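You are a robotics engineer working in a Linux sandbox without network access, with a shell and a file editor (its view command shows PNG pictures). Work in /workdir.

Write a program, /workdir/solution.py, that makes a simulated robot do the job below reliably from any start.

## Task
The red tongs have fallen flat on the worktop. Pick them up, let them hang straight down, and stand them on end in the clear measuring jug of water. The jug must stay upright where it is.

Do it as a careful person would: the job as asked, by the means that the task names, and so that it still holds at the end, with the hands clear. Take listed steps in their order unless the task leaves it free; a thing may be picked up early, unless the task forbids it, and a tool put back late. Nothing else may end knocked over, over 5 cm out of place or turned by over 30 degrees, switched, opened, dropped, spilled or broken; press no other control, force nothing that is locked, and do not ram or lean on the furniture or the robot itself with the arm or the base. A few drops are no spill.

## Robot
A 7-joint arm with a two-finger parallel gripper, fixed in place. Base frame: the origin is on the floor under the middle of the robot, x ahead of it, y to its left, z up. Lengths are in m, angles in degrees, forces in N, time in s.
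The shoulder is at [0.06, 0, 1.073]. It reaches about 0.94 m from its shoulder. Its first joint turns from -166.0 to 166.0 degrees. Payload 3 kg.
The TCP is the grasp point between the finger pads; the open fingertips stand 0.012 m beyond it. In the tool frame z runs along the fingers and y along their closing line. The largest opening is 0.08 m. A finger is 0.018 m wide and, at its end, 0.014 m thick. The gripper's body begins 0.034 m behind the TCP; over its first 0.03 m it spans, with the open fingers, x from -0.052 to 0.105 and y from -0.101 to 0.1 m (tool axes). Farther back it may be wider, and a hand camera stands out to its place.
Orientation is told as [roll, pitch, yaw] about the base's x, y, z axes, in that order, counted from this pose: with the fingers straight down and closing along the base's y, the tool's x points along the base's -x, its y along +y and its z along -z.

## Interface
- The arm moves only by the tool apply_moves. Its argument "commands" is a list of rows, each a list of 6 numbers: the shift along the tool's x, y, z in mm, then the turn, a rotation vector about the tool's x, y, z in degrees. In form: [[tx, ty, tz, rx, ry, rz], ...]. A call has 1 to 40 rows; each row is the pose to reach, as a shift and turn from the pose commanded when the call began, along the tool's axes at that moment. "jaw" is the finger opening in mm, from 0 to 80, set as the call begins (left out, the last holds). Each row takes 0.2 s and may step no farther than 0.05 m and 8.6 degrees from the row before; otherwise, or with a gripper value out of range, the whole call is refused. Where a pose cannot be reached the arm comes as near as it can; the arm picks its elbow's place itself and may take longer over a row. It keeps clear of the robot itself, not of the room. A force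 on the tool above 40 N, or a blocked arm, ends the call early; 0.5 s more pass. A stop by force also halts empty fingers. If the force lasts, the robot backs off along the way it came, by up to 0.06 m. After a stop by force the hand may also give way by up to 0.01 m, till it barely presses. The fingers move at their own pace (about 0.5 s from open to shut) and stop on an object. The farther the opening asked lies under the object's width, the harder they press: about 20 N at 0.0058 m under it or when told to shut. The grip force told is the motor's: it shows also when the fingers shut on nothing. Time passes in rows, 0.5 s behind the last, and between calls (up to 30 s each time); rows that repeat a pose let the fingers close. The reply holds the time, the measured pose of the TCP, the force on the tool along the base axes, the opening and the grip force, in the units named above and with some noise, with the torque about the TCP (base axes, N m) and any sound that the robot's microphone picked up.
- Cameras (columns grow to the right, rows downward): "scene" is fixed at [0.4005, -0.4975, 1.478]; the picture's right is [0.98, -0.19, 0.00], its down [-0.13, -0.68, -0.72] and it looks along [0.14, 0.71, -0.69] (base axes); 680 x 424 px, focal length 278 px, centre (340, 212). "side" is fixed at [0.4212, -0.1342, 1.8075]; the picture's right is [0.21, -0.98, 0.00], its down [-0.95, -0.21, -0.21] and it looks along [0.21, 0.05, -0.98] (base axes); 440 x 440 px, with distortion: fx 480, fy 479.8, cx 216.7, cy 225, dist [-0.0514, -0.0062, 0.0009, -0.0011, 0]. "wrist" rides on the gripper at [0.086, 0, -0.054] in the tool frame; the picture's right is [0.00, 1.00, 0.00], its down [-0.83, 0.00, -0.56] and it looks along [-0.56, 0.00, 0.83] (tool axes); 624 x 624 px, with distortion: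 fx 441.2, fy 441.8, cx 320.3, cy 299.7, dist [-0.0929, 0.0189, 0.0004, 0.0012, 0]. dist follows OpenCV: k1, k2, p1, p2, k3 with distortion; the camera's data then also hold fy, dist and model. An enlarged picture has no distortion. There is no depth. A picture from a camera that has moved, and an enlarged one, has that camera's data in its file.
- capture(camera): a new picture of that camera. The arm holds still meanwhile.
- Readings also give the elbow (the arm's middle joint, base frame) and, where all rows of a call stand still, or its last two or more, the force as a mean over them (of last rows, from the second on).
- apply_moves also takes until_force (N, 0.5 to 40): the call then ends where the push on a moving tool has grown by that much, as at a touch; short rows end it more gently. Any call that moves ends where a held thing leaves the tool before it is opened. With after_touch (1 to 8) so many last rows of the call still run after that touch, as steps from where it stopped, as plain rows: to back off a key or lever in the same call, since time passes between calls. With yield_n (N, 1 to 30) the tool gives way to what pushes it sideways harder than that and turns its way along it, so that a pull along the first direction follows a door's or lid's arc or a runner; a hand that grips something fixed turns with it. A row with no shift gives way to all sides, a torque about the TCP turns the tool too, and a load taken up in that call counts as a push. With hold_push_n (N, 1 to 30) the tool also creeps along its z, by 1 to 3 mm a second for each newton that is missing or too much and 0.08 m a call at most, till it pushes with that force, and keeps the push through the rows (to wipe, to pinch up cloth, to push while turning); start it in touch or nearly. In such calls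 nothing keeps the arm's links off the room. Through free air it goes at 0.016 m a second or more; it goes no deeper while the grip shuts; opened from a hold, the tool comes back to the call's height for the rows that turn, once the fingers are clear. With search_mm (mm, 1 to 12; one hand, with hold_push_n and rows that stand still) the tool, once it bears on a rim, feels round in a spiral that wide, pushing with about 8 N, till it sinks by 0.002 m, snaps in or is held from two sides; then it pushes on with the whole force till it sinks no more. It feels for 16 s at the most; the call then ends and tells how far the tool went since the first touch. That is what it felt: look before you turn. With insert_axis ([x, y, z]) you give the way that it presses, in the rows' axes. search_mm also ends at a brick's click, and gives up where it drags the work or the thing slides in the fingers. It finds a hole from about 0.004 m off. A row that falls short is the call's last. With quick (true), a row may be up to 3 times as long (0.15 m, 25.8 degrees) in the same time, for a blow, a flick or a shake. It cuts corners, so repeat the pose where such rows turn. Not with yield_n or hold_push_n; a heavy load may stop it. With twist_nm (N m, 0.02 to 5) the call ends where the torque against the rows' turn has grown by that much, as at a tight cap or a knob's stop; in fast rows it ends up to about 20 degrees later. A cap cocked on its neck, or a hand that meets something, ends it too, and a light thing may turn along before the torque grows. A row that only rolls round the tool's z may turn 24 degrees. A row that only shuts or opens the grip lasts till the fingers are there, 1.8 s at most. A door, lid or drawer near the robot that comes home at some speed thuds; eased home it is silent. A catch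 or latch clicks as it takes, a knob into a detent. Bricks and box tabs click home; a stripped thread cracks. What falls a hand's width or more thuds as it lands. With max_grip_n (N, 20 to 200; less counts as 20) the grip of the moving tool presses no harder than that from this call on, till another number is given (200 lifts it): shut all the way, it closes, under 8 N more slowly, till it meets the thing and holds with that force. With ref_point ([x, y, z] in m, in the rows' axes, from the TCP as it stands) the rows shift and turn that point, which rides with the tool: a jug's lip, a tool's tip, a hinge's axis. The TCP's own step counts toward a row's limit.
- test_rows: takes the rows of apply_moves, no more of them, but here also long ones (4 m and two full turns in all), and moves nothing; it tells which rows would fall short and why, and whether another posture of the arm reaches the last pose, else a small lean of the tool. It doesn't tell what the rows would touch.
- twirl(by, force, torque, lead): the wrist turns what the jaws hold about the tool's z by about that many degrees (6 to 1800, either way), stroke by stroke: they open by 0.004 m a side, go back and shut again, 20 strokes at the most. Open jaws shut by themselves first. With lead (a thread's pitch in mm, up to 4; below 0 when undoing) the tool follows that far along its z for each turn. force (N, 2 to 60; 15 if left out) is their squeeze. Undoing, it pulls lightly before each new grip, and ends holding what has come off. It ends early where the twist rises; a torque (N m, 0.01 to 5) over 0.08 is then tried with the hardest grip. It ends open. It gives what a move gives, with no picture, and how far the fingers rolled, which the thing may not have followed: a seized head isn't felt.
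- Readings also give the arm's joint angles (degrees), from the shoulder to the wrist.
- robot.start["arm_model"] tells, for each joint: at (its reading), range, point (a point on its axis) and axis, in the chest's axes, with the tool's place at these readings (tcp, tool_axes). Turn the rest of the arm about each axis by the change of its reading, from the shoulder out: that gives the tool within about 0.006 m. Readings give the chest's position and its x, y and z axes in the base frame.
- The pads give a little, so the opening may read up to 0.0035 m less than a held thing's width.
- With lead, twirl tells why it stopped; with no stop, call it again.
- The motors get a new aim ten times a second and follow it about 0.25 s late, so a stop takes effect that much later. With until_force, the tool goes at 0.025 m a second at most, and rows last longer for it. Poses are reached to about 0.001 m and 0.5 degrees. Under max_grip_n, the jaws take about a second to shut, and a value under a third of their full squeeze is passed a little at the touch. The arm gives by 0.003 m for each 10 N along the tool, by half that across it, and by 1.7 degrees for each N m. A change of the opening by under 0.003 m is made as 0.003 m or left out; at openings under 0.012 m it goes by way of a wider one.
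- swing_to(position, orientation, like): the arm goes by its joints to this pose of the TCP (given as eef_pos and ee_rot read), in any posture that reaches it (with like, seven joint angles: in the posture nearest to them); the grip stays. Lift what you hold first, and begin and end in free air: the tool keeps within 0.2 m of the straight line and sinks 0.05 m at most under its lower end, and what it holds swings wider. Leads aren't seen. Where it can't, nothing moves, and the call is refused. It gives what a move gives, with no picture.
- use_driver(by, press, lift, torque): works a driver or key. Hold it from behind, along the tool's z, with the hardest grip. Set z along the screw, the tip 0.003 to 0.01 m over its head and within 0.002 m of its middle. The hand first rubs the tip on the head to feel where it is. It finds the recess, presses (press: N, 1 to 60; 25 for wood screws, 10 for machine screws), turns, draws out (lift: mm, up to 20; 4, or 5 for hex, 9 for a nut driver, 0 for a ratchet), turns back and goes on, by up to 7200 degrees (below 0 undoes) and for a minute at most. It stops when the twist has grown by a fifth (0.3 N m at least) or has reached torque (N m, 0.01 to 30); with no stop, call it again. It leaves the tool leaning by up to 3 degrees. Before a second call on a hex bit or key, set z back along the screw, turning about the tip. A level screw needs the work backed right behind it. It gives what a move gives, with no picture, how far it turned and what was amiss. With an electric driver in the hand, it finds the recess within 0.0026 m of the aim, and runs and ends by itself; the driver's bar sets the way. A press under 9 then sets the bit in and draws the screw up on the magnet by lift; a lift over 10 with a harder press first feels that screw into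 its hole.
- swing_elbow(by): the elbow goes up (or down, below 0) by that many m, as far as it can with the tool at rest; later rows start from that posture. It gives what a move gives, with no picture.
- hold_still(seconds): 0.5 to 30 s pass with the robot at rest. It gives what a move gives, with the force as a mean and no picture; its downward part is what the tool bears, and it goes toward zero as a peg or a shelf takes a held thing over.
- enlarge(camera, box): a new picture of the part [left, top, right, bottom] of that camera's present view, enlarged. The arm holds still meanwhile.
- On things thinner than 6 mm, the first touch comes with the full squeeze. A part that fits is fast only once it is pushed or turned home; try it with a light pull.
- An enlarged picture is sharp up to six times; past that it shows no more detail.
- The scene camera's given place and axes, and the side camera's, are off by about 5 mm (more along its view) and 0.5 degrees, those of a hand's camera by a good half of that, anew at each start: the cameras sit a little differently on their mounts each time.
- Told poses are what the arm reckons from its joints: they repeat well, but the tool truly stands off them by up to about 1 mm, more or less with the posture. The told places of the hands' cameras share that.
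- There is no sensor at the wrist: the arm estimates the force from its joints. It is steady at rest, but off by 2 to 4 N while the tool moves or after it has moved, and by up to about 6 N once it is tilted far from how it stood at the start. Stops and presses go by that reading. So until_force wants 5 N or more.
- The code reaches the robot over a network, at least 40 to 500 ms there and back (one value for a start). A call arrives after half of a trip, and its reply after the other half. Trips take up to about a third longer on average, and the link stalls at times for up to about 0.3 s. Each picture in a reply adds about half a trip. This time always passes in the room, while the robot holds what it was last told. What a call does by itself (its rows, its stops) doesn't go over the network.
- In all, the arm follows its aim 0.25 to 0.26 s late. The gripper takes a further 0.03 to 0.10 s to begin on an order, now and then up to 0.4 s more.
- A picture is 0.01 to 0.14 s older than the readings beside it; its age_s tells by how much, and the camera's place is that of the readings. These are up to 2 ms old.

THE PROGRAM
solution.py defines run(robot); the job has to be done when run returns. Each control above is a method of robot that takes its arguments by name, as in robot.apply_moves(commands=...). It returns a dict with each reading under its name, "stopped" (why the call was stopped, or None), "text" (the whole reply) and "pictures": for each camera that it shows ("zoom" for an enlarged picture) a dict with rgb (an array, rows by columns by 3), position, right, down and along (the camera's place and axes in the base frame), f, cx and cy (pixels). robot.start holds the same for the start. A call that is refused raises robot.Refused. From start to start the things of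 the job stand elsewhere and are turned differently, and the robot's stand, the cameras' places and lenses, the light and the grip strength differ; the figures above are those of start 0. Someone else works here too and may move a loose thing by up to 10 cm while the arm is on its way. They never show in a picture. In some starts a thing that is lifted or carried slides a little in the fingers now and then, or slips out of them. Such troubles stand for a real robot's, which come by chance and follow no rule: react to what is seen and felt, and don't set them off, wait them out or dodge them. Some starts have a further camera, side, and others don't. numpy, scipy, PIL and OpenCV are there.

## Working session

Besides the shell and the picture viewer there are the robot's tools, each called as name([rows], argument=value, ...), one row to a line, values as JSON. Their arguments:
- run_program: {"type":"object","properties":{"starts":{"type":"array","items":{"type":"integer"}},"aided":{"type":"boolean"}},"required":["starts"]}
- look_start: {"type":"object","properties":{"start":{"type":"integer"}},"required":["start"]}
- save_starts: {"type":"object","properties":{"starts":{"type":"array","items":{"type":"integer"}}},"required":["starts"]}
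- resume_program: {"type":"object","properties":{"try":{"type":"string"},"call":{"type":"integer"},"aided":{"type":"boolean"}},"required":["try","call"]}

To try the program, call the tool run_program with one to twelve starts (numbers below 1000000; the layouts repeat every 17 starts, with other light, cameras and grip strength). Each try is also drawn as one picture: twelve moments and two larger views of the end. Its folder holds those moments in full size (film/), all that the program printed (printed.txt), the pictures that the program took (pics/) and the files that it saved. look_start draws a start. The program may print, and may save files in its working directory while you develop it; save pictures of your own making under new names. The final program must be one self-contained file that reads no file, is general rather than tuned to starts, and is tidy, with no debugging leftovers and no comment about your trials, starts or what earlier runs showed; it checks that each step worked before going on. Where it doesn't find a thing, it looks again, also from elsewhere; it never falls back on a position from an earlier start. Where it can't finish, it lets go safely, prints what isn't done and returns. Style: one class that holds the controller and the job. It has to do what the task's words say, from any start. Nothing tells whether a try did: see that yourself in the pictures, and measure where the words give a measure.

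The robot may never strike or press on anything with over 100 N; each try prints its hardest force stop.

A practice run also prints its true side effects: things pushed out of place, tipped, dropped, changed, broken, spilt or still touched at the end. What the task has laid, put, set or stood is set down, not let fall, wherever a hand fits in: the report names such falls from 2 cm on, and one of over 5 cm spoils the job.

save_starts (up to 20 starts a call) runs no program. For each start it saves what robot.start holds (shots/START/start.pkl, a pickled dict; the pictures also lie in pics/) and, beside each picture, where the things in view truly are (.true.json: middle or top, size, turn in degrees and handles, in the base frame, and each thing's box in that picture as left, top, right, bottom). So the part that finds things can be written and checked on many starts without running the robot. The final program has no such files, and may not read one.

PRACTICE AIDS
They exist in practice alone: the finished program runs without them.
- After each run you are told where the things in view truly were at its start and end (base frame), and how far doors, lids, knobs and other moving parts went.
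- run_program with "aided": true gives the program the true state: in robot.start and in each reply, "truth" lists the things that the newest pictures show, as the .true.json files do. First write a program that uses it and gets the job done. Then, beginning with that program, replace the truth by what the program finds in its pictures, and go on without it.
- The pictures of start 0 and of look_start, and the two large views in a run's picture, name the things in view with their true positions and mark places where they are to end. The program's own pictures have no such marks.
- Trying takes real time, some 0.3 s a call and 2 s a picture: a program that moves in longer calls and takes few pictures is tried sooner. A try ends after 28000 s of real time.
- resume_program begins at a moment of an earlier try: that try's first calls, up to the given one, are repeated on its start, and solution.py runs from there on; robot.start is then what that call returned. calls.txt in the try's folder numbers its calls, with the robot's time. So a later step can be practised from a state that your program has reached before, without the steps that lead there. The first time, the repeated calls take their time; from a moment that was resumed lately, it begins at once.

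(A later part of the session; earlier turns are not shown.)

```bash
cd /workdir && ls && wc -l core.py && cat core.py | sed -n 1,420p
```

```text
body.py
cam.py
core.py
core_new.py
core_try.py
core_v1.py
core_v2.py
core_v3.py
core_v4.py
core_v5.py
core_v6.py
data.py
debug.py
drop.py
fake.py
force.py
lib.py
lib2.py
m.py
maps.pkl
mont.py
mosaic.py
pairs.pkl
pairs_flat.pkl
pairviews.pkl
per.py
pics
pin.py
pin2.py
rep.py
runs
shots
sm.py
solution.py
start0
t1.py
t10.py
t11.py
t12.py
t13.py
t14.py
t15.py
t16.py
t16b.py
t17.py
t17.sh
t18.py
t19.py
t2.py
t20.py
t21.py
t22.py
t23.py
t3.py
t4.py
t5.py
t6.py
t6b.py
t7.py
t8.py
t9.py
t_cal.py
v
1071 core.py
"""Pick up the red tongs, let them hang straight down and stand them in the jug.

Everything is found with the wrist camera. If need be, the tongs are first laid
where there is room and reach. They are pinched lightly by the hinge and raised on
their tips, so that they swing down between the fingers; then they are gripped,
hung plumb and lowered onto the jug's floor. Whenever they leave the fingers, the
program looks for them again and goes on from how they lie.

The tongs' frame has its origin in the hinge, x toward the tips, y across the
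arms and z along the hinge pin. Lengths are in m, angles in degrees.
"""
from itertools import chain, product

import cv2
import numpy as np
from scipy.ndimage import map_coordinates
from scipy.optimize import minimize
from scipy.spatial.transform import Rotation

UP = np.array([0.0, 0.0, 1.0])
FINGERS_DOWN = np.diag([-1.0, 1.0, -1.0])

# The arm: wrist to TCP, the last joint's offset, shoulder to wrist at most.
HAND_LENGTH, WRIST_OFFSET, MAX_SPAN = 0.207, 0.088, 0.70
ROLL_MIDDLE, ROLL_TRAVEL = -45.0, 156.0
# The outermost points of the hand's body and camera, in the tool frame.
HAND_POINTS = np.array([*product((-0.04, 0.04), np.linspace(-0.1, 0.1, 5), (-0.034, -0.09)),
                        *product((0.105,), (-0.025, 0.025), (-0.034, -0.08)), (0.075, 0, -0.034)])
# The outline of an open fingertip as the wrist camera sees it, in the tool frame.
FINGERTIP = 0.001 * np.array([
    (9.3, 49.1, 8.9), (9.3, 38.6, 8.8), (7.7, 37.9, 7.8), (6.0, 38.4, 6.6), (3.6, 37.7, 7.4),
    (0.4, 37.4, 6.4), (-1.4, 37.3, 4.0), (-1.9, 37.5, 1.2), (-2.6, 39.2, -0.4), (-5.2, 38.7, -1.0),
    (-6.3, 39.2, -6.6), (-6.5, 47.4, -6.7), (8.9, 47.9, -5.9), (10.0, 48.7, -6.4)])

# The tongs: hinge to tips, half their thickness, each arm's angle when free and when shut.
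LENGTH, HALF_THICK, OPEN, SHUT = 0.26, 0.015, 6.2, 1.0
TONGS_POINTS = np.array([(-0.02, 0, 0), (0.05, 0, 0), (0.12, 0, 0), (0.19, 0.03, 0),
                         (0.19, -0.03, 0), (0.26, 0.035, 0), (0.26, -0.035, 0)])
# Their red parts: sections of an arm (x, half width, half height), and turned parts (radius, z).
SLEEVE = ((0.0229, 0.0019, 0.0071), (0.1594, 0.0019, 0.0071))
PADDLE = ((0.2084, 0.0013, 0.0057), (0.221, 0.0013, 0.0107), (0.2365, 0.0013, 0.0126),
          (0.252, 0.001, 0.0088), (0.2595, 0.0007, 0.0025))
RING = ((0.0038, 0), (0.0049, 0.002), (0.0073, 0.002), (0.0084, 0), (0.0073, -0.002), (0.0049, -0.002))
CAP = ((0.008, 0.0094), (0.008, 0.014), (0.0059, 0.0152))
# Their steel hinge, which hides some of the red.
BARREL, RIVET = ((0.0072, -0.0094), (0.0072, 0.0094)), ((0.0036, 0.0152),)
# The pinch: its place along the tongs, its height, the jaws' gap (mm), how far they swing.
PINCH_AT, PINCH_HEIGHT, PINCH_JAW, SWING = 0.0185, 0.025, 17.7, 60.0
# The places along the tongs where they may be gripped to shift them.
GRASP_PLACES = (0.003, 0.02, 0.05, 0.08, 0.11, 0.14, 0.18, 0.22)
# Tongs that lie on edge are let go at this roll and pitch, from which they sink onto their face.
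TIPPED = (42.0, -4.6)

# The jug: heights over the worktop, and radii (the last one takes in the handle).
JUG_FLOOR, WATER_LEVEL, JUG_RIM = 0.004, 0.089, 0.145
WATER_RADIUS, RIM_RADIUS, JUG_RADIUS = 0.054, 0.057, 0.115
# The tongs are let go leaning this much, with their tips this far off the jug's middle.
FINAL_LEAN, FINAL_OFFSET = 1.0, 0.012

# The height allowed for other things, and the room left under the hand, under hanging and beside lying tongs.
CLUTTER_HEIGHT, HAND_ROOM, CARRY_HEIGHT, SWEEP_MARGIN = 0.08, 0.018, 0.03, 0.04
# Lying tongs are shifted low over bare worktop, or else over everything.
LOW_LIFT, HIGH_LIFT = 0.04, JUG_RIM + 0.04
# The map of the worktop.
MAP_CORNER, MAP_CELL, MAP_SIZE = np.array([-1.1, -1.2]), 0.005, 480
# The jaws' usual gap (mm), and the reading under which they are shut on nothing.
WORK_JAW, EMPTY_GAP = 56.0, 0.002
# The job is given up after so many steps, or after so many in a row that get no hold of the tongs.
MAX_STEPS, MAX_MISSES = 60, 10


def turn(axes, angles):
    """Rotation matrices for turns about fixed axes; the angles may be arrays."""
    angles = np.stack(np.broadcast_arrays(*angles), -1).astype(float)
    flat = Rotation.from_euler(axes, angles.reshape(-1, len(axes)), degrees=True)
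    return flat.as_matrix().reshape(angles.shape[:-1] + (3, 3))


def turn_about(vector):
    """The rotation matrix for a rotation vector."""
    return Rotation.from_rotvec(vector, degrees=True).as_matrix()


def hand(yaw, pitch=0.0):
    """Tool axes with the camera looking toward yaw; pitch raises the camera's side."""
    return turn("yz", (pitch, yaw)) @ FINGERS_DOWN


def heading(angle):
    angle = np.radians(angle)
    return np.stack([np.cos(angle), np.sin(angle), np.zeros_like(angle)], -1)


def bearing(vector):
    return np.degrees(np.arctan2(vector[..., 1], vector[..., 0]))


def wrap(angle):
    return (angle + 180) % 360 - 180


def leaning(azimuth, angle):
    """The turn that leans an upright thing at this azimuth toward the robot."""
    return turn_about(angle * np.cross(heading(azimuth), UP))


def level_distance(a, b):
    return np.linalg.norm((a - b)[..., :2], axis=-1)


def angle_between(axes_a, axes_b):
    return np.degrees(Rotation.from_matrix(axes_a.T @ axes_b).magnitude())


def place(points, origin, axes):
    """Body points (n, 3) in the base frame, for any array of poses: (..., n, 3)."""
    return origin[..., None, :] + points @ np.swapaxes(axes, -1, -2)


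def disc(radius):
    return cv2.getStructuringElement(cv2.MORPH_ELLIPSE, (2 * radius + 1, 2 * radius + 1))


def blur(image, sigma):
    return cv2.GaussianBlur(image, (0, 0), sigma)


def project(view, points):
    q = (points - view["eye"]) @ view["lens"].T
    return q[..., :2] / np.maximum(q[..., 2:], 0.01)


def sample(image, uv, order=0, outside=0.0):
    rows_and_columns = [uv[..., 1].ravel(), uv[..., 0].ravel()]
    return map_coordinates(image, rows_and_columns, order=order, cval=outside).reshape(uv.shape[:-1])


def remounted(view, shift, twist):
    """The view with its camera shifted, and turned about the TCP (both in tool axes)."""
    position, axes = view["tool"]
    spin = turn_about(axes @ twist)
    return dict(view, eye=position + spin @ (view["eye"] - position) + axes @ shift, lens=view["lens"] @ spin.T)


def from_above(view, image, height, corner, cell, size):
    """The image laid on a level plane; its columns run along x, its rows along y."""
    plane = np.c_[[cell, 0, 0], [0, cell, 0], np.r_[corner[:2], height] - view["eye"]]
    return cv2.warpPerspective(image, view["lens"] @ plane, (size, size),
                               flags=cv2.INTER_LINEAR | cv2.WARP_INVERSE_MAP)


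def arm_offset(along, spread):
    """How far an arm of the tongs stands off their middle line."""
    return 0.0064 + along * np.tan(np.radians(spread))


def on_arms(stations):
    """Points on both arms of the free tongs."""
    return np.array([(x, side * arm_offset(x, OPEN), 0) for x in stations for side in (1, -1)])


def jaw_around(along):
    """The jaws' gap (mm) that clears the free tongs at a place along them."""
    return float(np.clip(2000 * arm_offset(along, OPEN) + 32, WORK_JAW, 78))


def place_in_hand(position, tool, swing, along, off=0.0):
    """The pose of tongs that are gripped at along and off from their hinge, and swung down by swing."""
    axes = tool @ FINGERS_DOWN @ turn("y", (swing,))
    return position - axes @ (along, 0, off), axes


def draw_tongs(view, hinge, axes, spread, box):
    """The red parts of the tongs as the view would show them inside the box."""
    left, top, width, height = box
    canvas = np.zeros((3 * height, 3 * width), np.uint8)

    def fill(points, shade=255):
        uv = np.clip(project(view, place(points, hinge, axes)) - (left, top), -2000, 2000)
        cv2.fillConvexPoly(canvas, cv2.convexHull(np.int32(np.round((3 * uv + 1) * 16))), shade, cv2.LINE_8, 4)

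    def turned_part(profile):
        return np.concatenate([radius * circle + z * facing for radius, z in profile])

    circle = heading(np.arange(0.0, 360, 22.5))
    facing = UP * np.sign((view["eye"] - hinge) @ axes[:, 2])
    fill(turned_part(CAP) * (1, 1, -1))
    for side in (1, -1):
        for sections in (SLEEVE, PADDLE):
            fill(np.array([(x, side * arm_offset(x, spread) + i * y, j * z)
                           for x, y, z in sections for i in (1, -1) for j in (1, -1)]))
    fill(turned_part(BARREL), 0)
    tube = np.array([[(-0.0131, 0, z) + radius * spoke for radius, z in RING] for spoke in circle])
    for piece in np.concatenate([tube, np.roll(tube, 1, 0)], 1):
        fill(piece)
    fill(turned_part(CAP))
    fill(turned_part(RIVET), 0)
    return cv2.resize(canvas, (width, height), interpolation=cv2.INTER_AREA) / np.float32(255)


def probe_tongs(views, hinges, axes):
    """A quick score, about 0 to 1, for many poses of the free tongs at once."""
    red = place(on_arms([-0.01, 0.025, 0.05, 0.075, 0.1, 0.125, 0.153, 0.214, 0.235, 0.254]), hinges, axes)
    plain = place(on_arms([-0.04, 0.173, 0.195, 0.275]), hinges, axes)
    return np.mean([sample(v["strips"], project(v, red), outside=0.3).mean(-1)
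                    - 0.5 * sample(v["red"], project(v, plain)).mean(-1) for v in views], 0)


def likeliest(views, poses, spread):
    """The pose of the tongs whose coarse drawing matches the views best."""
    small = [dict(view, lens=np.diag([0.25, 0.25, 1]) @ view["lens"]) for view in views]
    seen = np.vstack([view["seen"][::4, ::4] for view in views])
    red = np.vstack([blur(view["red"], 6)[::4, ::4] for view in views]) * seen
    box = (0, 0, seen.shape[1], len(seen) // len(views))

    def likeness(pose):
        drawn = blur(np.vstack([draw_tongs(view, *pose, spread, box) for view in small]), 1.5) * seen
        shown = red * cv2.dilate(np.uint8(drawn > 0.05), np.ones((11, 11)))
        return np.vdot(drawn, shown) / np.sqrt(np.vdot(drawn, drawn) * np.vdot(shown, shown) + 1)

    return max(poses, key=likeness)


def fit_tongs(views, hinge, axes, spread, freedom):
    """Refine a pose of the tongs; returns hinge, axes, spread and how well it matches (0 to 1).

    freedom: the likely error of the shift along and the turn about each axis, and of spread.
    """
    patches = []
    for view in views:
        drawn = draw_tongs(view, hinge, axes, spread, (0, 0) + view["red"].shape[::-1])
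        weight = cv2.dilate(np.float32(drawn > 0), np.ones((61, 61))) * view["seen"]
        left, top, width, height = box = cv2.boundingRect(np.uint8(weight > 0))
        if (drawn * weight).sum() > 200:
            part = np.s_[top:top + height, left:left + width]
            patches.append((view, box, weight[part], view["red"][part] * weight[part]))
    if not patches:
        return hinge, axes, spread, 0.0

    def pose(x):
        return hinge + axes @ x[:3], axes @ turn_about(x[3:6])

    def drawing(x, sigma):
        return np.concatenate([blur(draw_tongs(view, *pose(x), spread + x[6], box) * weight, sigma).ravel()
                               for view, box, weight, _ in patches])

    free = np.flatnonzero(freedom)
    prior = np.diag(4 / np.array(freedom)[free] ** 2)
    steps = np.diag([0.0007, 0.0007, 0.0007, 2.0, 0.3, 0.3, 0.15])[free]
    x = np.zeros(7)
    for sigma in (9, 7, 5, 3, 2, 1, 1):
        shown = np.concatenate([blur(red, sigma).ravel() for *_, red in patches])
        slopes = np.array([(drawing(x + s, sigma) - drawing(x - s, sigma)) / (2 * s.sum()) for s in steps], float)
        x[free] -= np.linalg.solve(slopes @ slopes.T + prior, slopes @ (drawing(x, sigma) - shown) + prior @ x[free])
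    drawn = drawing(x, 1)
    return *pose(x), spread + x[6], float(drawn @ shown / np.sqrt((drawn @ drawn) * (shown @ shown) + 1))


class TongsJob:
    """The controller and the job."""

    def __init__(self, robot):
        self.robot = robot
        self.reading = robot.start
        self.sync()
        self.shoulder = np.add(robot.start["chest position"], robot.start["arm_model"]["point"][0])
        self.mount = []               # corrections of the wrist camera's told pose
        self.top = None               # the worktop's height
        self.edge = self.gap = None   # maps: distance to the worktop's edge, and to things on it
        self.room = None              # and to the nearer of the two
        self.jug = None               # the middle of the jug's foot
        self.tongs = None             # hinge and axes, as last seen
        self.grip = None              # the same in the tool frame, while they hang in the fingers
        self.way = []                 # the hand's poses while it raised and turned them
        self.slack = 0.0              # what their place may lack; it grows as they are shifted
        self.blocked = []             # places that the hand failed to get down to

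    # ------------------------------------------------------------------ moving

    def sync(self):
        self.position = np.array(self.reading["eef_pos"], float)
        self.axes = turn("xyz", self.reading["ee_rot"]) @ FINGERS_DOWN

    def follow(self, poses, step=0.04, **options):
        """Move the TCP through poses on straight lines. False if it was refused, stopped or fell short."""
        rows, (position, axes) = [], (self.position, self.axes)
        for goal, goal_axes in poses:
            twist = Rotation.from_matrix(axes.T @ goal_axes).as_rotvec(degrees=True)
            count = int(np.ceil(max(np.linalg.norm(goal - position) / step, np.linalg.norm(twist) / 7.5, 1)))
            rows += [(position + (goal - position) * t, axes @ turn_about(twist * t))
                     for t in np.arange(1, count + 1) / count]
            position, axes = goal, goal_axes
        for batch in np.array_split(np.arange(len(rows)), -(-len(rows) // 22)):
            commands = [np.r_[1000 * self.axes.T @ (rows[i][0] - self.position),
                              Rotation.from_matrix(self.axes.T @ rows[i][1]).as_rotvec(degrees=True)].tolist()
                        for i in batch]
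            try:
                self.reading = self.robot.apply_moves(commands=commands, **options)
            except self.robot.Refused:
                return False
            self.position, self.axes = rows[batch[-1]]
            arrived = np.linalg.norm(self.position - self.reading["eef_pos"]) < 0.008 and not self.reading["stopped"]
            if self.reading["stopped"] or "out of reach" in self.reading["text"]:
                self.sync()
            if not arrived:
                return False
        return True

    def go(self, position, axes=None, **options):
        return self.follow([(position, self.axes if axes is None else axes)], **options)

    def rest(self, rows=2, **options):
        return self.follow([(self.position, self.axes)] * rows, **options)

    def set_jaw(self, millimetres):
        self.rest(4, jaw=float(millimetres))

    def holds(self):
        return EMPTY_GAP < self.reading["opening"] < 0.04 and self.reading["grip_force"] > 2

    def azimuth(self, point):
        return bearing(point - self.shoulder)

    def posture(self, position, axes):
        """The distance from shoulder to wrist and the last joint's angle, for poses of the TCP."""
        x, y, z = np.moveaxis(np.einsum("...ji,...j->...i", axes, self.shoulder - position), -1, 0)
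        roll = wrap(-np.degrees(np.arctan2(y, x)) - ROLL_MIDDLE) + ROLL_MIDDLE
        return np.hypot(np.hypot(x, y) - WRIST_OFFSET, z + HAND_LENGTH), roll

    def strain(self, position, axes, margin=0.0):
        """How far poses lie beyond the arm's reach or the wrist's range; 5 degrees count as 1 cm."""
        span, roll = self.posture(position, axes)
        return np.maximum(0, margin + np.maximum(span - MAX_SPAN, 0.002 * (abs(roll - ROLL_MIDDLE) - ROLL_TRAVEL)))

    def drawn_in(self, position, axes):
        """The pose, moved level toward the shoulder until it is in reach."""
        inward = -0.004 * heading(self.azimuth(position))
        while self.posture(position, axes)[0] > MAX_SPAN + 0.004 and level_distance(position, self.shoulder) > 0.4:
            position = position + inward
        return position, axes

    def vertical(self, position, axes, start, end):
        """Poses over position from one height to another, kept in reach."""
        heights = np.linspace(start, end, int(abs(end - start) / 0.035) + 2)
        return [self.drawn_in(np.r_[position[:2], z], axes) for z in heights]

    def rise(self, height):
        if self.position[2] < height - 0.005:
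            self.follow(self.vertical(self.position, self.axes, self.position[2], height)[1:])

    def travel(self, position, axes):
        """Take the empty hand to a pose high over the worktop."""
        self.rise(position[2])
        sweep = self.azimuth(position) - self.azimuth(self.position)
        if abs(sweep) > 50:
            self.follow([(self.shoulder + spun @ (self.position - self.shoulder), spun @ self.axes)
                         for spun in turn("z", (np.linspace(0, sweep, 12)[1:],))])
        position, axes = self.drawn_in(position, axes)
        joints = self.reading["joint angles"]
        roll = float(self.posture(position, axes)[1])
        if abs(roll - joints[6]) < 25 and abs(joints[2]) < 15 and level_distance(position, self.position) < 0.3:
            return self.go(position, axes)
        orientation = Rotation.from_matrix(axes @ FINGERS_DOWN).as_euler("xyz", degrees=True)
        try:
            self.reading = self.robot.swing_to(position=position.tolist(), orientation=orientation.tolist(),
                                               like=[float(self.azimuth(position)), 10, 0, 90, 0, 60, roll])
        except self.robot.Refused:
            return self.go(position, axes)
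        self.sync()
        return self.go(position, axes)

    def back_off(self):
        """Draw the fingers straight back; they open first unless they are shut on nothing."""
        self.grip = None
        if EMPTY_GAP < self.reading["opening"] < (WORK_JAW - 3) / 1000:
            self.set_jaw(WORK_JAW)
        self.go(*self.drawn_in(self.position - 0.07 * self.axes[:, 2], self.axes), step=0.02)

    # ------------------------------------------------------------------ seeing

    def look(self):
        """A picture from the wrist camera, free of distortion, with its colour maps."""
        self.rest(1)
        picture = self.robot.capture(camera="wrist")["pictures"]["wrist"]
        height, width = picture["rgb"].shape[:2]
        lens = np.array([[picture["f"], 0, picture["cx"]],
                         [0, picture.get("fy", picture["f"]), picture["cy"]], [0, 0, 1]])
        wider = lens @ np.diag([0.95, 0.95, 1])
        x, y = cv2.initUndistortRectifyMap(lens, np.array(picture.get("dist", np.zeros(5)), float),
                                           None, wider, (width, height), cv2.CV_32FC1)
        rgb = cv2.remap(np.ascontiguousarray(picture["rgb"]), x, y, cv2.INTER_CUBIC, borderMode=cv2.BORDER_REPLICATE)
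        position, axes = np.array(self.reading["eef_pos"]), turn("xyz", self.reading["ee_rot"]) @ FINGERS_DOWN
        view = {"eye": np.array(picture["position"]), "tool": (position, axes),
                "lens": wider @ np.array([picture["right"], picture["down"], picture["along"]]),
                "log": np.log(blur(np.float32(rgb), 0.6) + 12)}
        for correction in self.mount:
            view = remounted(view, *correction)
        frame = np.float32((x > 0) & (x < width - 1) & (y > 0) & (y < height - 1))
        seen = frame.copy()
        inner = self.reading["opening"] / 2
        finger = [(-0.0035, 0.015, 0.013), (-0.0035, 0.019, -0.007), (0.004, 0.035, -0.035)]
        for side in (1, -1):
            for piece in (finger[:2], finger[1:]):
                corners = np.array([(x, side * (inner + y), z)
                                    for *ys, z in piece for y in ys for x in (-0.011, 0.011)])
                outline = np.int32(np.clip(project(view, place(corners, position, axes)), -3000, 3000))
                cv2.fillConvexPoly(seen, cv2.convexHull(outline), 0)
        r, g, b = np.moveaxis(view["log"], -1, 0)
        red = r - g - 0.5 * abs(g - b)
        red = np.clip((red - np.median(red) - 0.08) / 0.7, 0, 1)
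        strips = blur(cv2.dilate(cv2.morphologyEx(red, cv2.MORPH_TOPHAT, np.ones((41, 41))), disc(3)), 2)
        grey = (r + g + b) / 3
        view.update(frame=frame, seen=seen, red=red, strips=np.where(seen > 0, strips, 0.3), grey=grey,
                    teal=blur(g - r, 1), grain=(blur(grey, 1) - blur(grey, 3)) * seen)
        view["speckle"] = cv2.medianBlur(np.uint8(np.minimum(2000 * abs(view["grain"]), 255)), 17) / np.float32(2000)
        return view

    def look_down(self, azimuth, radius):
        """Look straight down on the worktop from well above it."""
        position = self.shoulder + np.clip(radius - 0.08, 0.45, 0.76) * heading(azimuth) + 0.215 * UP
```

```bash
cd /workdir && sed -n 420,760p core.py
```

```text
        position = self.shoulder + np.clip(radius - 0.08, 0.45, 0.76) * heading(azimuth) + 0.215 * UP
        self.travel(position, hand(azimuth + 180, 34))
        return self.look()

    def look_around(self, point):
        """Two views of a place, from either side."""
        if self.reading["opening"] <= EMPTY_GAP:
            self.set_jaw(WORK_JAW)
        sides = (9, -9) if self.azimuth(self.position) > self.azimuth(point) else (-9, 9)
        return [self.look_down(self.azimuth(point) + side, level_distance(point, self.shoulder)) for side in sides]

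    def correct_mount(self, views, shift, twist):
        self.mount.append((shift, twist))
        views[:] = [remounted(view, shift, twist) for view in views]

    def calibrate(self, views):
        """Correct the camera's place by where the open fingertips show in its pictures."""
        view, (position, axes) = views[-1], views[-1]["tool"]
        grey = np.median([v["grey"] for v in views], 0)
        sides = (np.roll(FINGERTIP, -1, 0) - FINGERTIP) / 6
        starts = np.concatenate([FINGERTIP + i * sides for i in range(6)])
        ends = starts + np.tile(sides, (6, 1))
        mirror = np.array([1, -1, 1])
        starts, ends = (place(p, position, axes) for p in (np.r_[starts, ends * mirror], np.r_[ends, starts * mirror]))
        along = project(view, ends) - project(view, starts)
        lengths = np.linalg.norm(along, axis=1)
        inward = along[:, ::-1] * (1, -1) / lengths[:, None]

        def contrast(errors, image, reach):
            uv = project(view, (starts + ends) / 2 - (errors @ axes.T)[..., None, :])
            steps = sample(image, uv - reach * inward, 1) - sample(image, uv + reach * inward, 1)
            return np.clip(steps, -0.6, 0.6) @ lengths / lengths.sum()

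        errors = np.mgrid[-12:13, -12:13, -12:13].reshape(3, -1).T / 1000
        scores = contrast(errors, blur(grey, 2), 3)
        if scores.max() < 0.4:
            return
        rough, sharp = errors[scores.argmax()], blur(grey, 1.2)
        error = minimize(lambda e: -contrast(e, sharp, 0.5), rough, method="Nelder-Mead",
                         options={"initial_simplex": rough + 0.0005 * np.eye(4, 3), "xatol": 2e-5}).x
        self.correct_mount(views, error, np.zeros(3))

    def measure_height(self, views):
        """Find the worktop's height and the camera's tilt for which neighbouring views agree best."""
        pairs = sorted(zip(views, views[1:]), key=lambda pair: -min(v["speckle"].mean() for v in pair))[:3]

        def agreement(height, twist):
            total = 0
            for a, b in pairs:
                corner = (a["eye"] + b["eye"]) / 2 - 0.27
                plans = (from_above(remounted(v, np.zeros(3), twist), v["grain"], height, corner, 0.002, 270)
                         for v in (a, b))
                total += float(np.vdot(*(np.clip(plan, -0.1, 0.1) for plan in plans)))
            return total

        rough = max(self.shoulder[2] + np.arange(-0.4, 0.0, 0.003), key=lambda height: agreement(height, np.zeros(3)))
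        best = minimize(lambda x: -agreement(rough + x[0] / 100, x[1:]), np.zeros(4), method="Nelder-Mead",
                        options={"initial_simplex": 0.3 * np.eye(5, 4), "xatol": 0.01, "fatol": 1}).x
        self.top = rough + best[0] / 100
        self.correct_mount(views, np.zeros(3), best[1:])

    def map_worktop(self, views):
        """Map the bare worktop, where neighbouring views show the same grain. Before it is open floor."""
        def plan(view, name):
            return from_above(view, view[name], self.top, MAP_CORNER, MAP_CELL / 2, 2 * MAP_SIZE)

        def smooth(image):
            return blur(image, 3.5)[::2, ::2]

        def signed_distance(mask):
            inside, outside = (cv2.distanceTransform(np.uint8(m), cv2.DIST_L2, 5) for m in (mask, ~mask))
            return MAP_CELL * (inside - outside)

        seen = [plan(v, "seen") for v in views]
        grain = [np.clip(plan(v, "grain"), -0.06, 0.06) for v in views]
        speckled = smooth(sum((plan(v, "speckle") - 0.02) * s for v, s in zip(views, seen))) > 0
        agree = smooth(sum((a * b - 0.15 * (a * a + b * b)) * s * t
                           for a, b, s, t in zip(grain, grain[1:], seen, seen[1:]))) >= 0
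        bare = np.uint8(speckled & agree)
        for operation, radius in ((cv2.MORPH_OPEN, 3), (cv2.MORPH_CLOSE, 7), (cv2.MORPH_OPEN, 9)):
            bare = cv2.morphologyEx(bare, operation, disc(radius))
        _, labels = cv2.connectedComponents(bare)
        bare = labels == np.bincount(labels[labels > 0], minlength=2)[1:].argmax() + 1
        cells = MAP_CORNER + MAP_CELL * np.dstack(np.meshgrid(np.arange(MAP_SIZE), np.arange(MAP_SIZE)))
        radius = level_distance(cells, self.shoulder[:2])
        sector = np.int32(bearing(cells - self.shoulder[:2]) + 180)
        front = np.full(361, np.inf)
        np.minimum.at(front, sector[bare], radius[bare])
        self.room = signed_distance(bare)
        self.edge = signed_distance(radius >= front[sector])
        self.gap = signed_distance(bare | (radius < front[sector] + 0.04))

    def spot_jug(self, view, near, reach):
        """The jug's place near a point, by the teal disc of its water, and a score from 0 to 1."""
        cell = 0.002
        size, corner, level = int(2 * (reach + 0.06) / cell), near[:2] - reach - 0.06, self.top + WATER_LEVEL
        teal = blur(from_above(view, view["teal"], level, corner, cell, size), 0.75)
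        clear = cv2.erode(from_above(view, view["seen"] * (view["red"] < 0.15), level, corner, cell, size), disc(2))
        dx, dy = (cv2.Sobel(teal, -1, *order) / (8 * cell) for order in ((1, 0), (0, 1)))
        scale = clear / (np.hypot(dx, dy) + 4)
        y, x = np.mgrid[-30:31, -30:31]
        distance = np.hypot(x, y) + 1e-6
        ring = np.clip(1 - abs(distance - WATER_RADIUS / cell), 0, 1)
        ring /= ring.sum()
        across, down, shown = (cv2.filter2D(image, -1, kernel, borderType=cv2.BORDER_CONSTANT) for image, kernel in
                               ((dx * scale, ring * x / distance), (dy * scale, ring * y / distance), (clear, ring)))
        score = -(across + down) / np.maximum(shown, 0.75)
        row, column = np.unravel_index(score.argmax(), score.shape)
        return np.r_[corner + cell * np.array([column, row]), self.top], score.max()

    def guess_on_worktop(self, views):
        """The likeliest poses for tongs that lie flat, lie on edge or stand upright on the worktop."""
        yaws = np.arange(0.0, 360, 3)
        anchor = np.array([0.09, arm_offset(0.09, OPEN), 0])
        rays = []
        for view in views:
            rows, columns = np.nonzero((view["strips"][::4, ::4] > 0.6) & (view["red"][::4, ::4] > 0.5))
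            pixels = np.c_[4 * columns, 4 * rows, np.ones(len(rows))][::len(rows) // 500 + 1]
            rays.append((view["eye"], pixels @ np.linalg.inv(view["lens"]).T))
        for roll, pitch, height in ((0, 0, HALF_THICK), (90, -OPEN, 0.009), (0, 90, LENGTH)):
            axes = turn("xyz", (roll, pitch, yaws))
            anchors = axes @ anchor
            level = self.top + height + anchors[0, 2]
            points = np.concatenate([eye + ray * (level - eye[2]) / ray[:, 2:] for eye, ray in rays])
            scores = probe_tongs(views, points[:, None] - anchors, axes)
            if (scores > 0.5).any():
                i, j = np.unravel_index(scores.argmax(), scores.shape)
                yield points[i] - anchors[j], axes[j]

    def guess_at_jug(self, views):
        """The likeliest poses for tongs that stand in the jug, are propped on it by either end or lie on its rim."""
        if self.jug is None:
            return
        scatter, count = np.random.default_rng(0), 100000
        face_or_edge = scatter.choice((0, 90), count)
        slope, dip = scatter.uniform(22, 52, count), np.maximum(0, scatter.uniform(-30, 45, count))
        for roll, pitch, at_jug, spread, support in (
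                (scatter.uniform(0, 180, count), scatter.uniform(50, 90, count), LENGTH, 0.035, JUG_FLOOR),
                (face_or_edge, slope, 0.0, 0.05, 0.004),
                (face_or_edge, -slope, LENGTH, 0.05, 0.01),
                (face_or_edge, dip, 0.15, 0.04, JUG_RIM + 0.005 - 0.002 * dip)):
            axes = turn("xyz", (roll, pitch, scatter.uniform(0, 360, count)))
            hinges = scatter.normal(self.jug, (spread, spread, 0), (count, 3)) - at_jug * axes[:, :, 0]
            hinges[:, 2] += self.top + support - place(on_arms((0, LENGTH)), hinges, axes)[..., 2].min(-1)
            scores = probe_tongs(views, hinges, axes)
            if scores.max() > 0.5:
                best = np.argsort(-scores)[:150]
                yield likeliest(views, zip(hinges[best], axes[best]), OPEN)

    def spot_tongs(self, views):
        """Hinge and axes of the tongs in these views; None if they are not there."""
        freedom = (0.02, 0.02, 0.02, 20, 10, 10, 0) if len(views) > 1 else (0.02, 0.02, 0, 0, 0, 10, 0)
        best, best_match = None, 0.7
        for pose in chain(self.guess_on_worktop(views), self.guess_at_jug(views)):
            for promising in (0.45, 0.65, 1.0):
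                *pose, _, match = fit_tongs(views, *pose, OPEN, freedom)
                if not promising < match < 0.9:
                    break
            if match > best_match:
                best, best_match = tuple(pose), match
            if match > 0.93:
                break
        return best

    def survey(self, radius, everywhere=False):
        """Look over the worktop as far as it goes, and map it. True if tongs and jug were seen."""
        self.set_jaw(80)
        views = {}
        for azimuths, leading in ((range(22, -67, -22), np.s_[:, -200:]), (range(44, 133, 22), np.s_[:, :200])):
            for azimuth in azimuths:
                view = views[azimuth] = self.look_down(azimuth, radius)
                if not everywhere and (view["speckle"][leading] > 0.02).mean() < 0.2:
                    break
        views = [views[azimuth] for azimuth in sorted(views)]
        if max((v["speckle"] > 0.02).mean() for v in views) < 0.1:
            return False
        self.calibrate(views)
        self.measure_height(views)
        self.map_worktop(views)
        self.jug = self.tongs = None
        sightings = sorted((self.spot_jug(v, v["eye"], 0.35) for v in views), key=lambda found: -found[1])
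        for point, score in sightings[:3]:
            if score < 0.65:
                above = self.look_down(self.azimuth(point), level_distance(point, self.shoulder) + 0.03)
                point, score = self.spot_jug(above, point, 0.12)
            if score > 0.52:
                self.jug = point
                break
        sightings = [(pose, v) for v in views if (pose := self.spot_tongs([v]))]
        sightings.sort(key=lambda found: level_distance(self.middle(found[0]), found[1]["eye"]))
        for pose, _ in sightings:
            if self.find_tongs(self.middle(pose)):
                break
        return self.jug is not None and self.tongs is not None

    def find_tongs(self, near):
        """Look for the tongs, and for the jug if it shows, around a point."""
        views = self.look_around(near)
        if self.jug is not None:
            point, score = max((self.spot_jug(v, self.jug, 0.13) for v in views), key=lambda found: found[1])
            if score > 0.55:
                self.jug = point
        self.tongs = self.spot_tongs(views)
        return self.tongs is not None

    def tongs_stayed(self, tolerance):
        """Look again from close by and refine the pose. False if the tongs are not where they were."""
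        hinge, axes = self.tongs
        plumb = np.eye(3)[abs(axes[2]).argmax()]
        *pose, _, match = fit_tongs([self.look()], hinge, axes, OPEN, np.r_[0.02 * (1 - plumb), 10 * plumb, 0])
        if match < 0.7:
            return False
        self.tongs = tuple(pose)
        by_hand = np.clip((self.position - hinge) @ axes[:, 0], 0, LENGTH)
        moved = (pose[0] - hinge + by_hand * (pose[1] - axes)[:, 0]) @ axes * (0.5, 1, 1)
        return np.linalg.norm(moved) < tolerance and angle_between(pose[1], axes) < 800 * tolerance

    def measure_grip(self, view):
        """See how the tongs hang in the fingers. False if they are not there."""
        if not self.holds():
            return False
        view = dict(view, seen=view["frame"])
        position, tool = view["tool"]

        def grips():
            if self.grip is not None:
                yield self.held()
            for swings in ((SWING, SWING - 6, SWING + 6), range(20, 111, 5)):
                choices = product(swings, np.arange(-0.003, 0.035, 0.005), (-0.006, -0.001, 0.004))
                yield likeliest([view], (place_in_hand(position, tool, *choice) for choice in choices), SHUT)

        fits = []
        for guess in grips():
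            fits.append(fit_tongs([view], *guess, SHUT, (0.01, 0.002, 0.005, 3, 5, 2, 3)))
            if fits[-1][3] > 0.9:
                break
        hinge, axes, spread, match = max(fits, key=lambda fit: fit[3])
        if match < 0.7:
            return False
        around_tips = np.zeros_like(view["seen"])
        cv2.circle(around_tips, np.int32(project(view, hinge + 0.23 * axes[:, 0])).tolist(), 60, 1, -1)
        view["seen"] = view["seen"] * around_tips
        *pose, _, match = fit_tongs([view], hinge, axes, spread, (0, 0, 0, 0, 5, 2, 2))
        if match > 0.6:
            hinge, axes = pose
        self.grip = tool.T @ (hinge - position), tool.T @ axes
        return True

    # ---------------------------------------------------------------- planning

    @staticmethod
    def middle(pose):
        return pose[0] + 0.12 * pose[1][:, 0]

    @staticmethod
    def on_map(grid, points):
        return sample(grid, (points[..., :2] - MAP_CORNER) / MAP_CELL, outside=-1.0)

    def crowding(self, points, margin=0.0):
        """How far the worst of a body's points (..., n, 3) reaches into the jug's or other things' room."""
        height = points[..., 2] - self.top
        jug = (JUG_RADIUS + 0.01 + margin - level_distance(points, self.jug)) * (height < JUG_RIM + 0.015)
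        others = (margin - self.on_map(self.gap, points)) * (height < CLUTTER_HEIGHT)
        return np.maximum(0, np.maximum(3 * jug, others).max(-1))

    def hand_trouble(self, position, axes, margin=0.0):
        """Zero for poses of the hand that are in reach and clear of the worktop and all things on it."""
        points = place(HAND_POINTS, position, axes)
        too_low = np.maximum(0, self.top + HAND_ROOM - points[..., 2].min(-1))
        too_far = self.strain(position, axes, -0.004)
        blocked = sum(np.linalg.norm(position - spot, axis=-1) < 0.045 for spot in self.blocked)
        return (3 * self.strain(position, axes, margin) + self.crowding(points, margin)
                + 20 * (too_low + too_far) + 0.05 * blocked)

    def swing_point(self, hinge, yaw, angle):
        """Where the pinch is when the tongs are raised by angle on their tips."""
        lever, angle = LENGTH - PINCH_AT - 0.013, np.radians(angle)
        along = PINCH_AT + lever * (1 - np.cos(angle))
        return hinge * (1, 1, 0) + along * heading(yaw) + (self.top + PINCH_HEIGHT + lever * np.sin(angle)) * UP

    def swing_trouble(self, hinge, yaw, margin=0.0):
        """Zero where flat tongs can be raised on their tips and turned, their hinge never toward the edge."""
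        axes = hand(yaw)
        trouble = 3 * self.strain(self.swing_point(hinge, yaw, 0) + 0.05 * UP, axes, margin)
        for angle in (0, 15, 30, SWING + 5):
            trouble = np.maximum(trouble, self.hand_trouble(self.swing_point(hinge, yaw, angle), axes, margin))
        points = place(TONGS_POINTS, hinge, turn("z", (yaw,)))
        overhang = np.maximum(0, 0.025 + 2 * margin - self.on_map(self.room, points[..., 1:, :]).min(-1))
        inland, tips_inland = self.on_map(self.edge, hinge), self.on_map(self.edge, hinge + LENGTH * heading(yaw))
        exposed = np.maximum(0, np.maximum(0.1, tips_inland - 0.04) + 2 * margin - inland)
        long_turn = 0.002 * np.maximum(0, self.posture(hinge, axes)[1] + 20)
        return trouble + overhang + exposed + long_turn + self.crowding(points, margin)

    def on_edge(self):
        """True if one arm of the lying tongs is above the other."""
        return abs(self.tongs[1][2, 1]) > abs(self.tongs[1][2, 2])

    def lying_axes(self):
        """The axes of the lying tongs, rolled by right angles so that z points up."""
        return max(self.tongs[1] @ turn("x", ((0, 90, 180, 270),)), key=lambda axes: axes[2, 2])

    def grasp_pose(self, along, attitude):
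        """The hand's pose for a firm grasp of lying tongs; attitude is the tool's axes in theirs."""
        axes, fingertips = self.lying_axes(), (0.009, jaw_around(along) / 2000 + 0.005, 0.012)
        tool = axes @ attitude
        raised = arm_offset(along, OPEN) if self.on_edge() else abs(attitude[2]) @ fingertips + 0.003 - HALF_THICK
        point = self.tongs[0] + axes @ (along, 0, max(0.0, raised))
        return np.r_[point[:2], max(point[2], self.top + 0.003 + abs(tool[2]) @ fingertips)], tool

    def laying(self, spin, part=1.0):
        """The turn that readies the tongs to be laid flat and spins them about the vertical, or a part of it."""
        axes = self.lying_axes()
        ready = turn("xyz", (*(TIPPED if self.on_edge() else (0, 0)), bearing(axes[:, 0])))
        return turn("z", (part * spin,)) @ turn_about(part * Rotation.from_matrix(ready @ axes.T).as_rotvec(True))

    def shift_path(self, start, tool, end, spin, lift):
        """The poses of the hand that shifts the tongs; what is beside the jug is drawn away from it first."""
        points = np.r_[place(TONGS_POINTS, *self.tongs), place(HAND_POINTS, start, tool)]
        heights, via = points[:, 2] - self.top, start
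        if heights.min() < 0.03:
            nearest = min(points[heights < JUG_RIM] - self.jug, key=lambda point: np.hypot(*point[:2]))
            via = start + max(0.0, JUG_RADIUS + 0.015 - np.hypot(*nearest[:2])) * heading(bearing(nearest))
        stages = [(0, 0.015)] + [(t, lift) for t in np.linspace(0, 1, 13)]
        return [(via + t * (end - via) + height * UP, self.laying(spin, t) @ tool) for t, height in stages]

    def good_places(self):
        """Places where the tongs could be raised well, as turns, hinges and costs."""
        yaw = bearing(self.tongs[1][:, 0])
        dx, dy, spin = np.mgrid[-0.4:0.41:0.02, -0.4:0.41:0.02, -180:181:10].reshape(3, -1)
        middles = self.middle(self.tongs) * (1, 1, 0) + np.c_[dx, dy, 0 * dx + self.top + HALF_THICK]
        hinges = middles - 0.12 * heading(yaw + spin)
        room = np.minimum(self.on_map(self.room, middles), self.on_map(self.room, hinges + 0.22 * heading(yaw + spin)))
        cost = (20 * self.swing_trouble(hinges, yaw + spin, 0.012) + 0.5 * np.hypot(dx, dy) + 0.0005 * abs(spin)
                - 1.5 * np.minimum(room, 0.12))
        best = np.argsort(cost)[:2000]
        return spin[best], hinges[best], cost[best]

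    def good_grasps(self):
        """Grasps along the lying tongs, each with the hand's best lean: (cost, along, attitude)."""
        rolls, headroom = ((0,), 0.012) if self.on_edge() else (range(-24, 25, 12), -0.012)
        for along, flip in product(GRASP_PLACES, (0, 180)):
```

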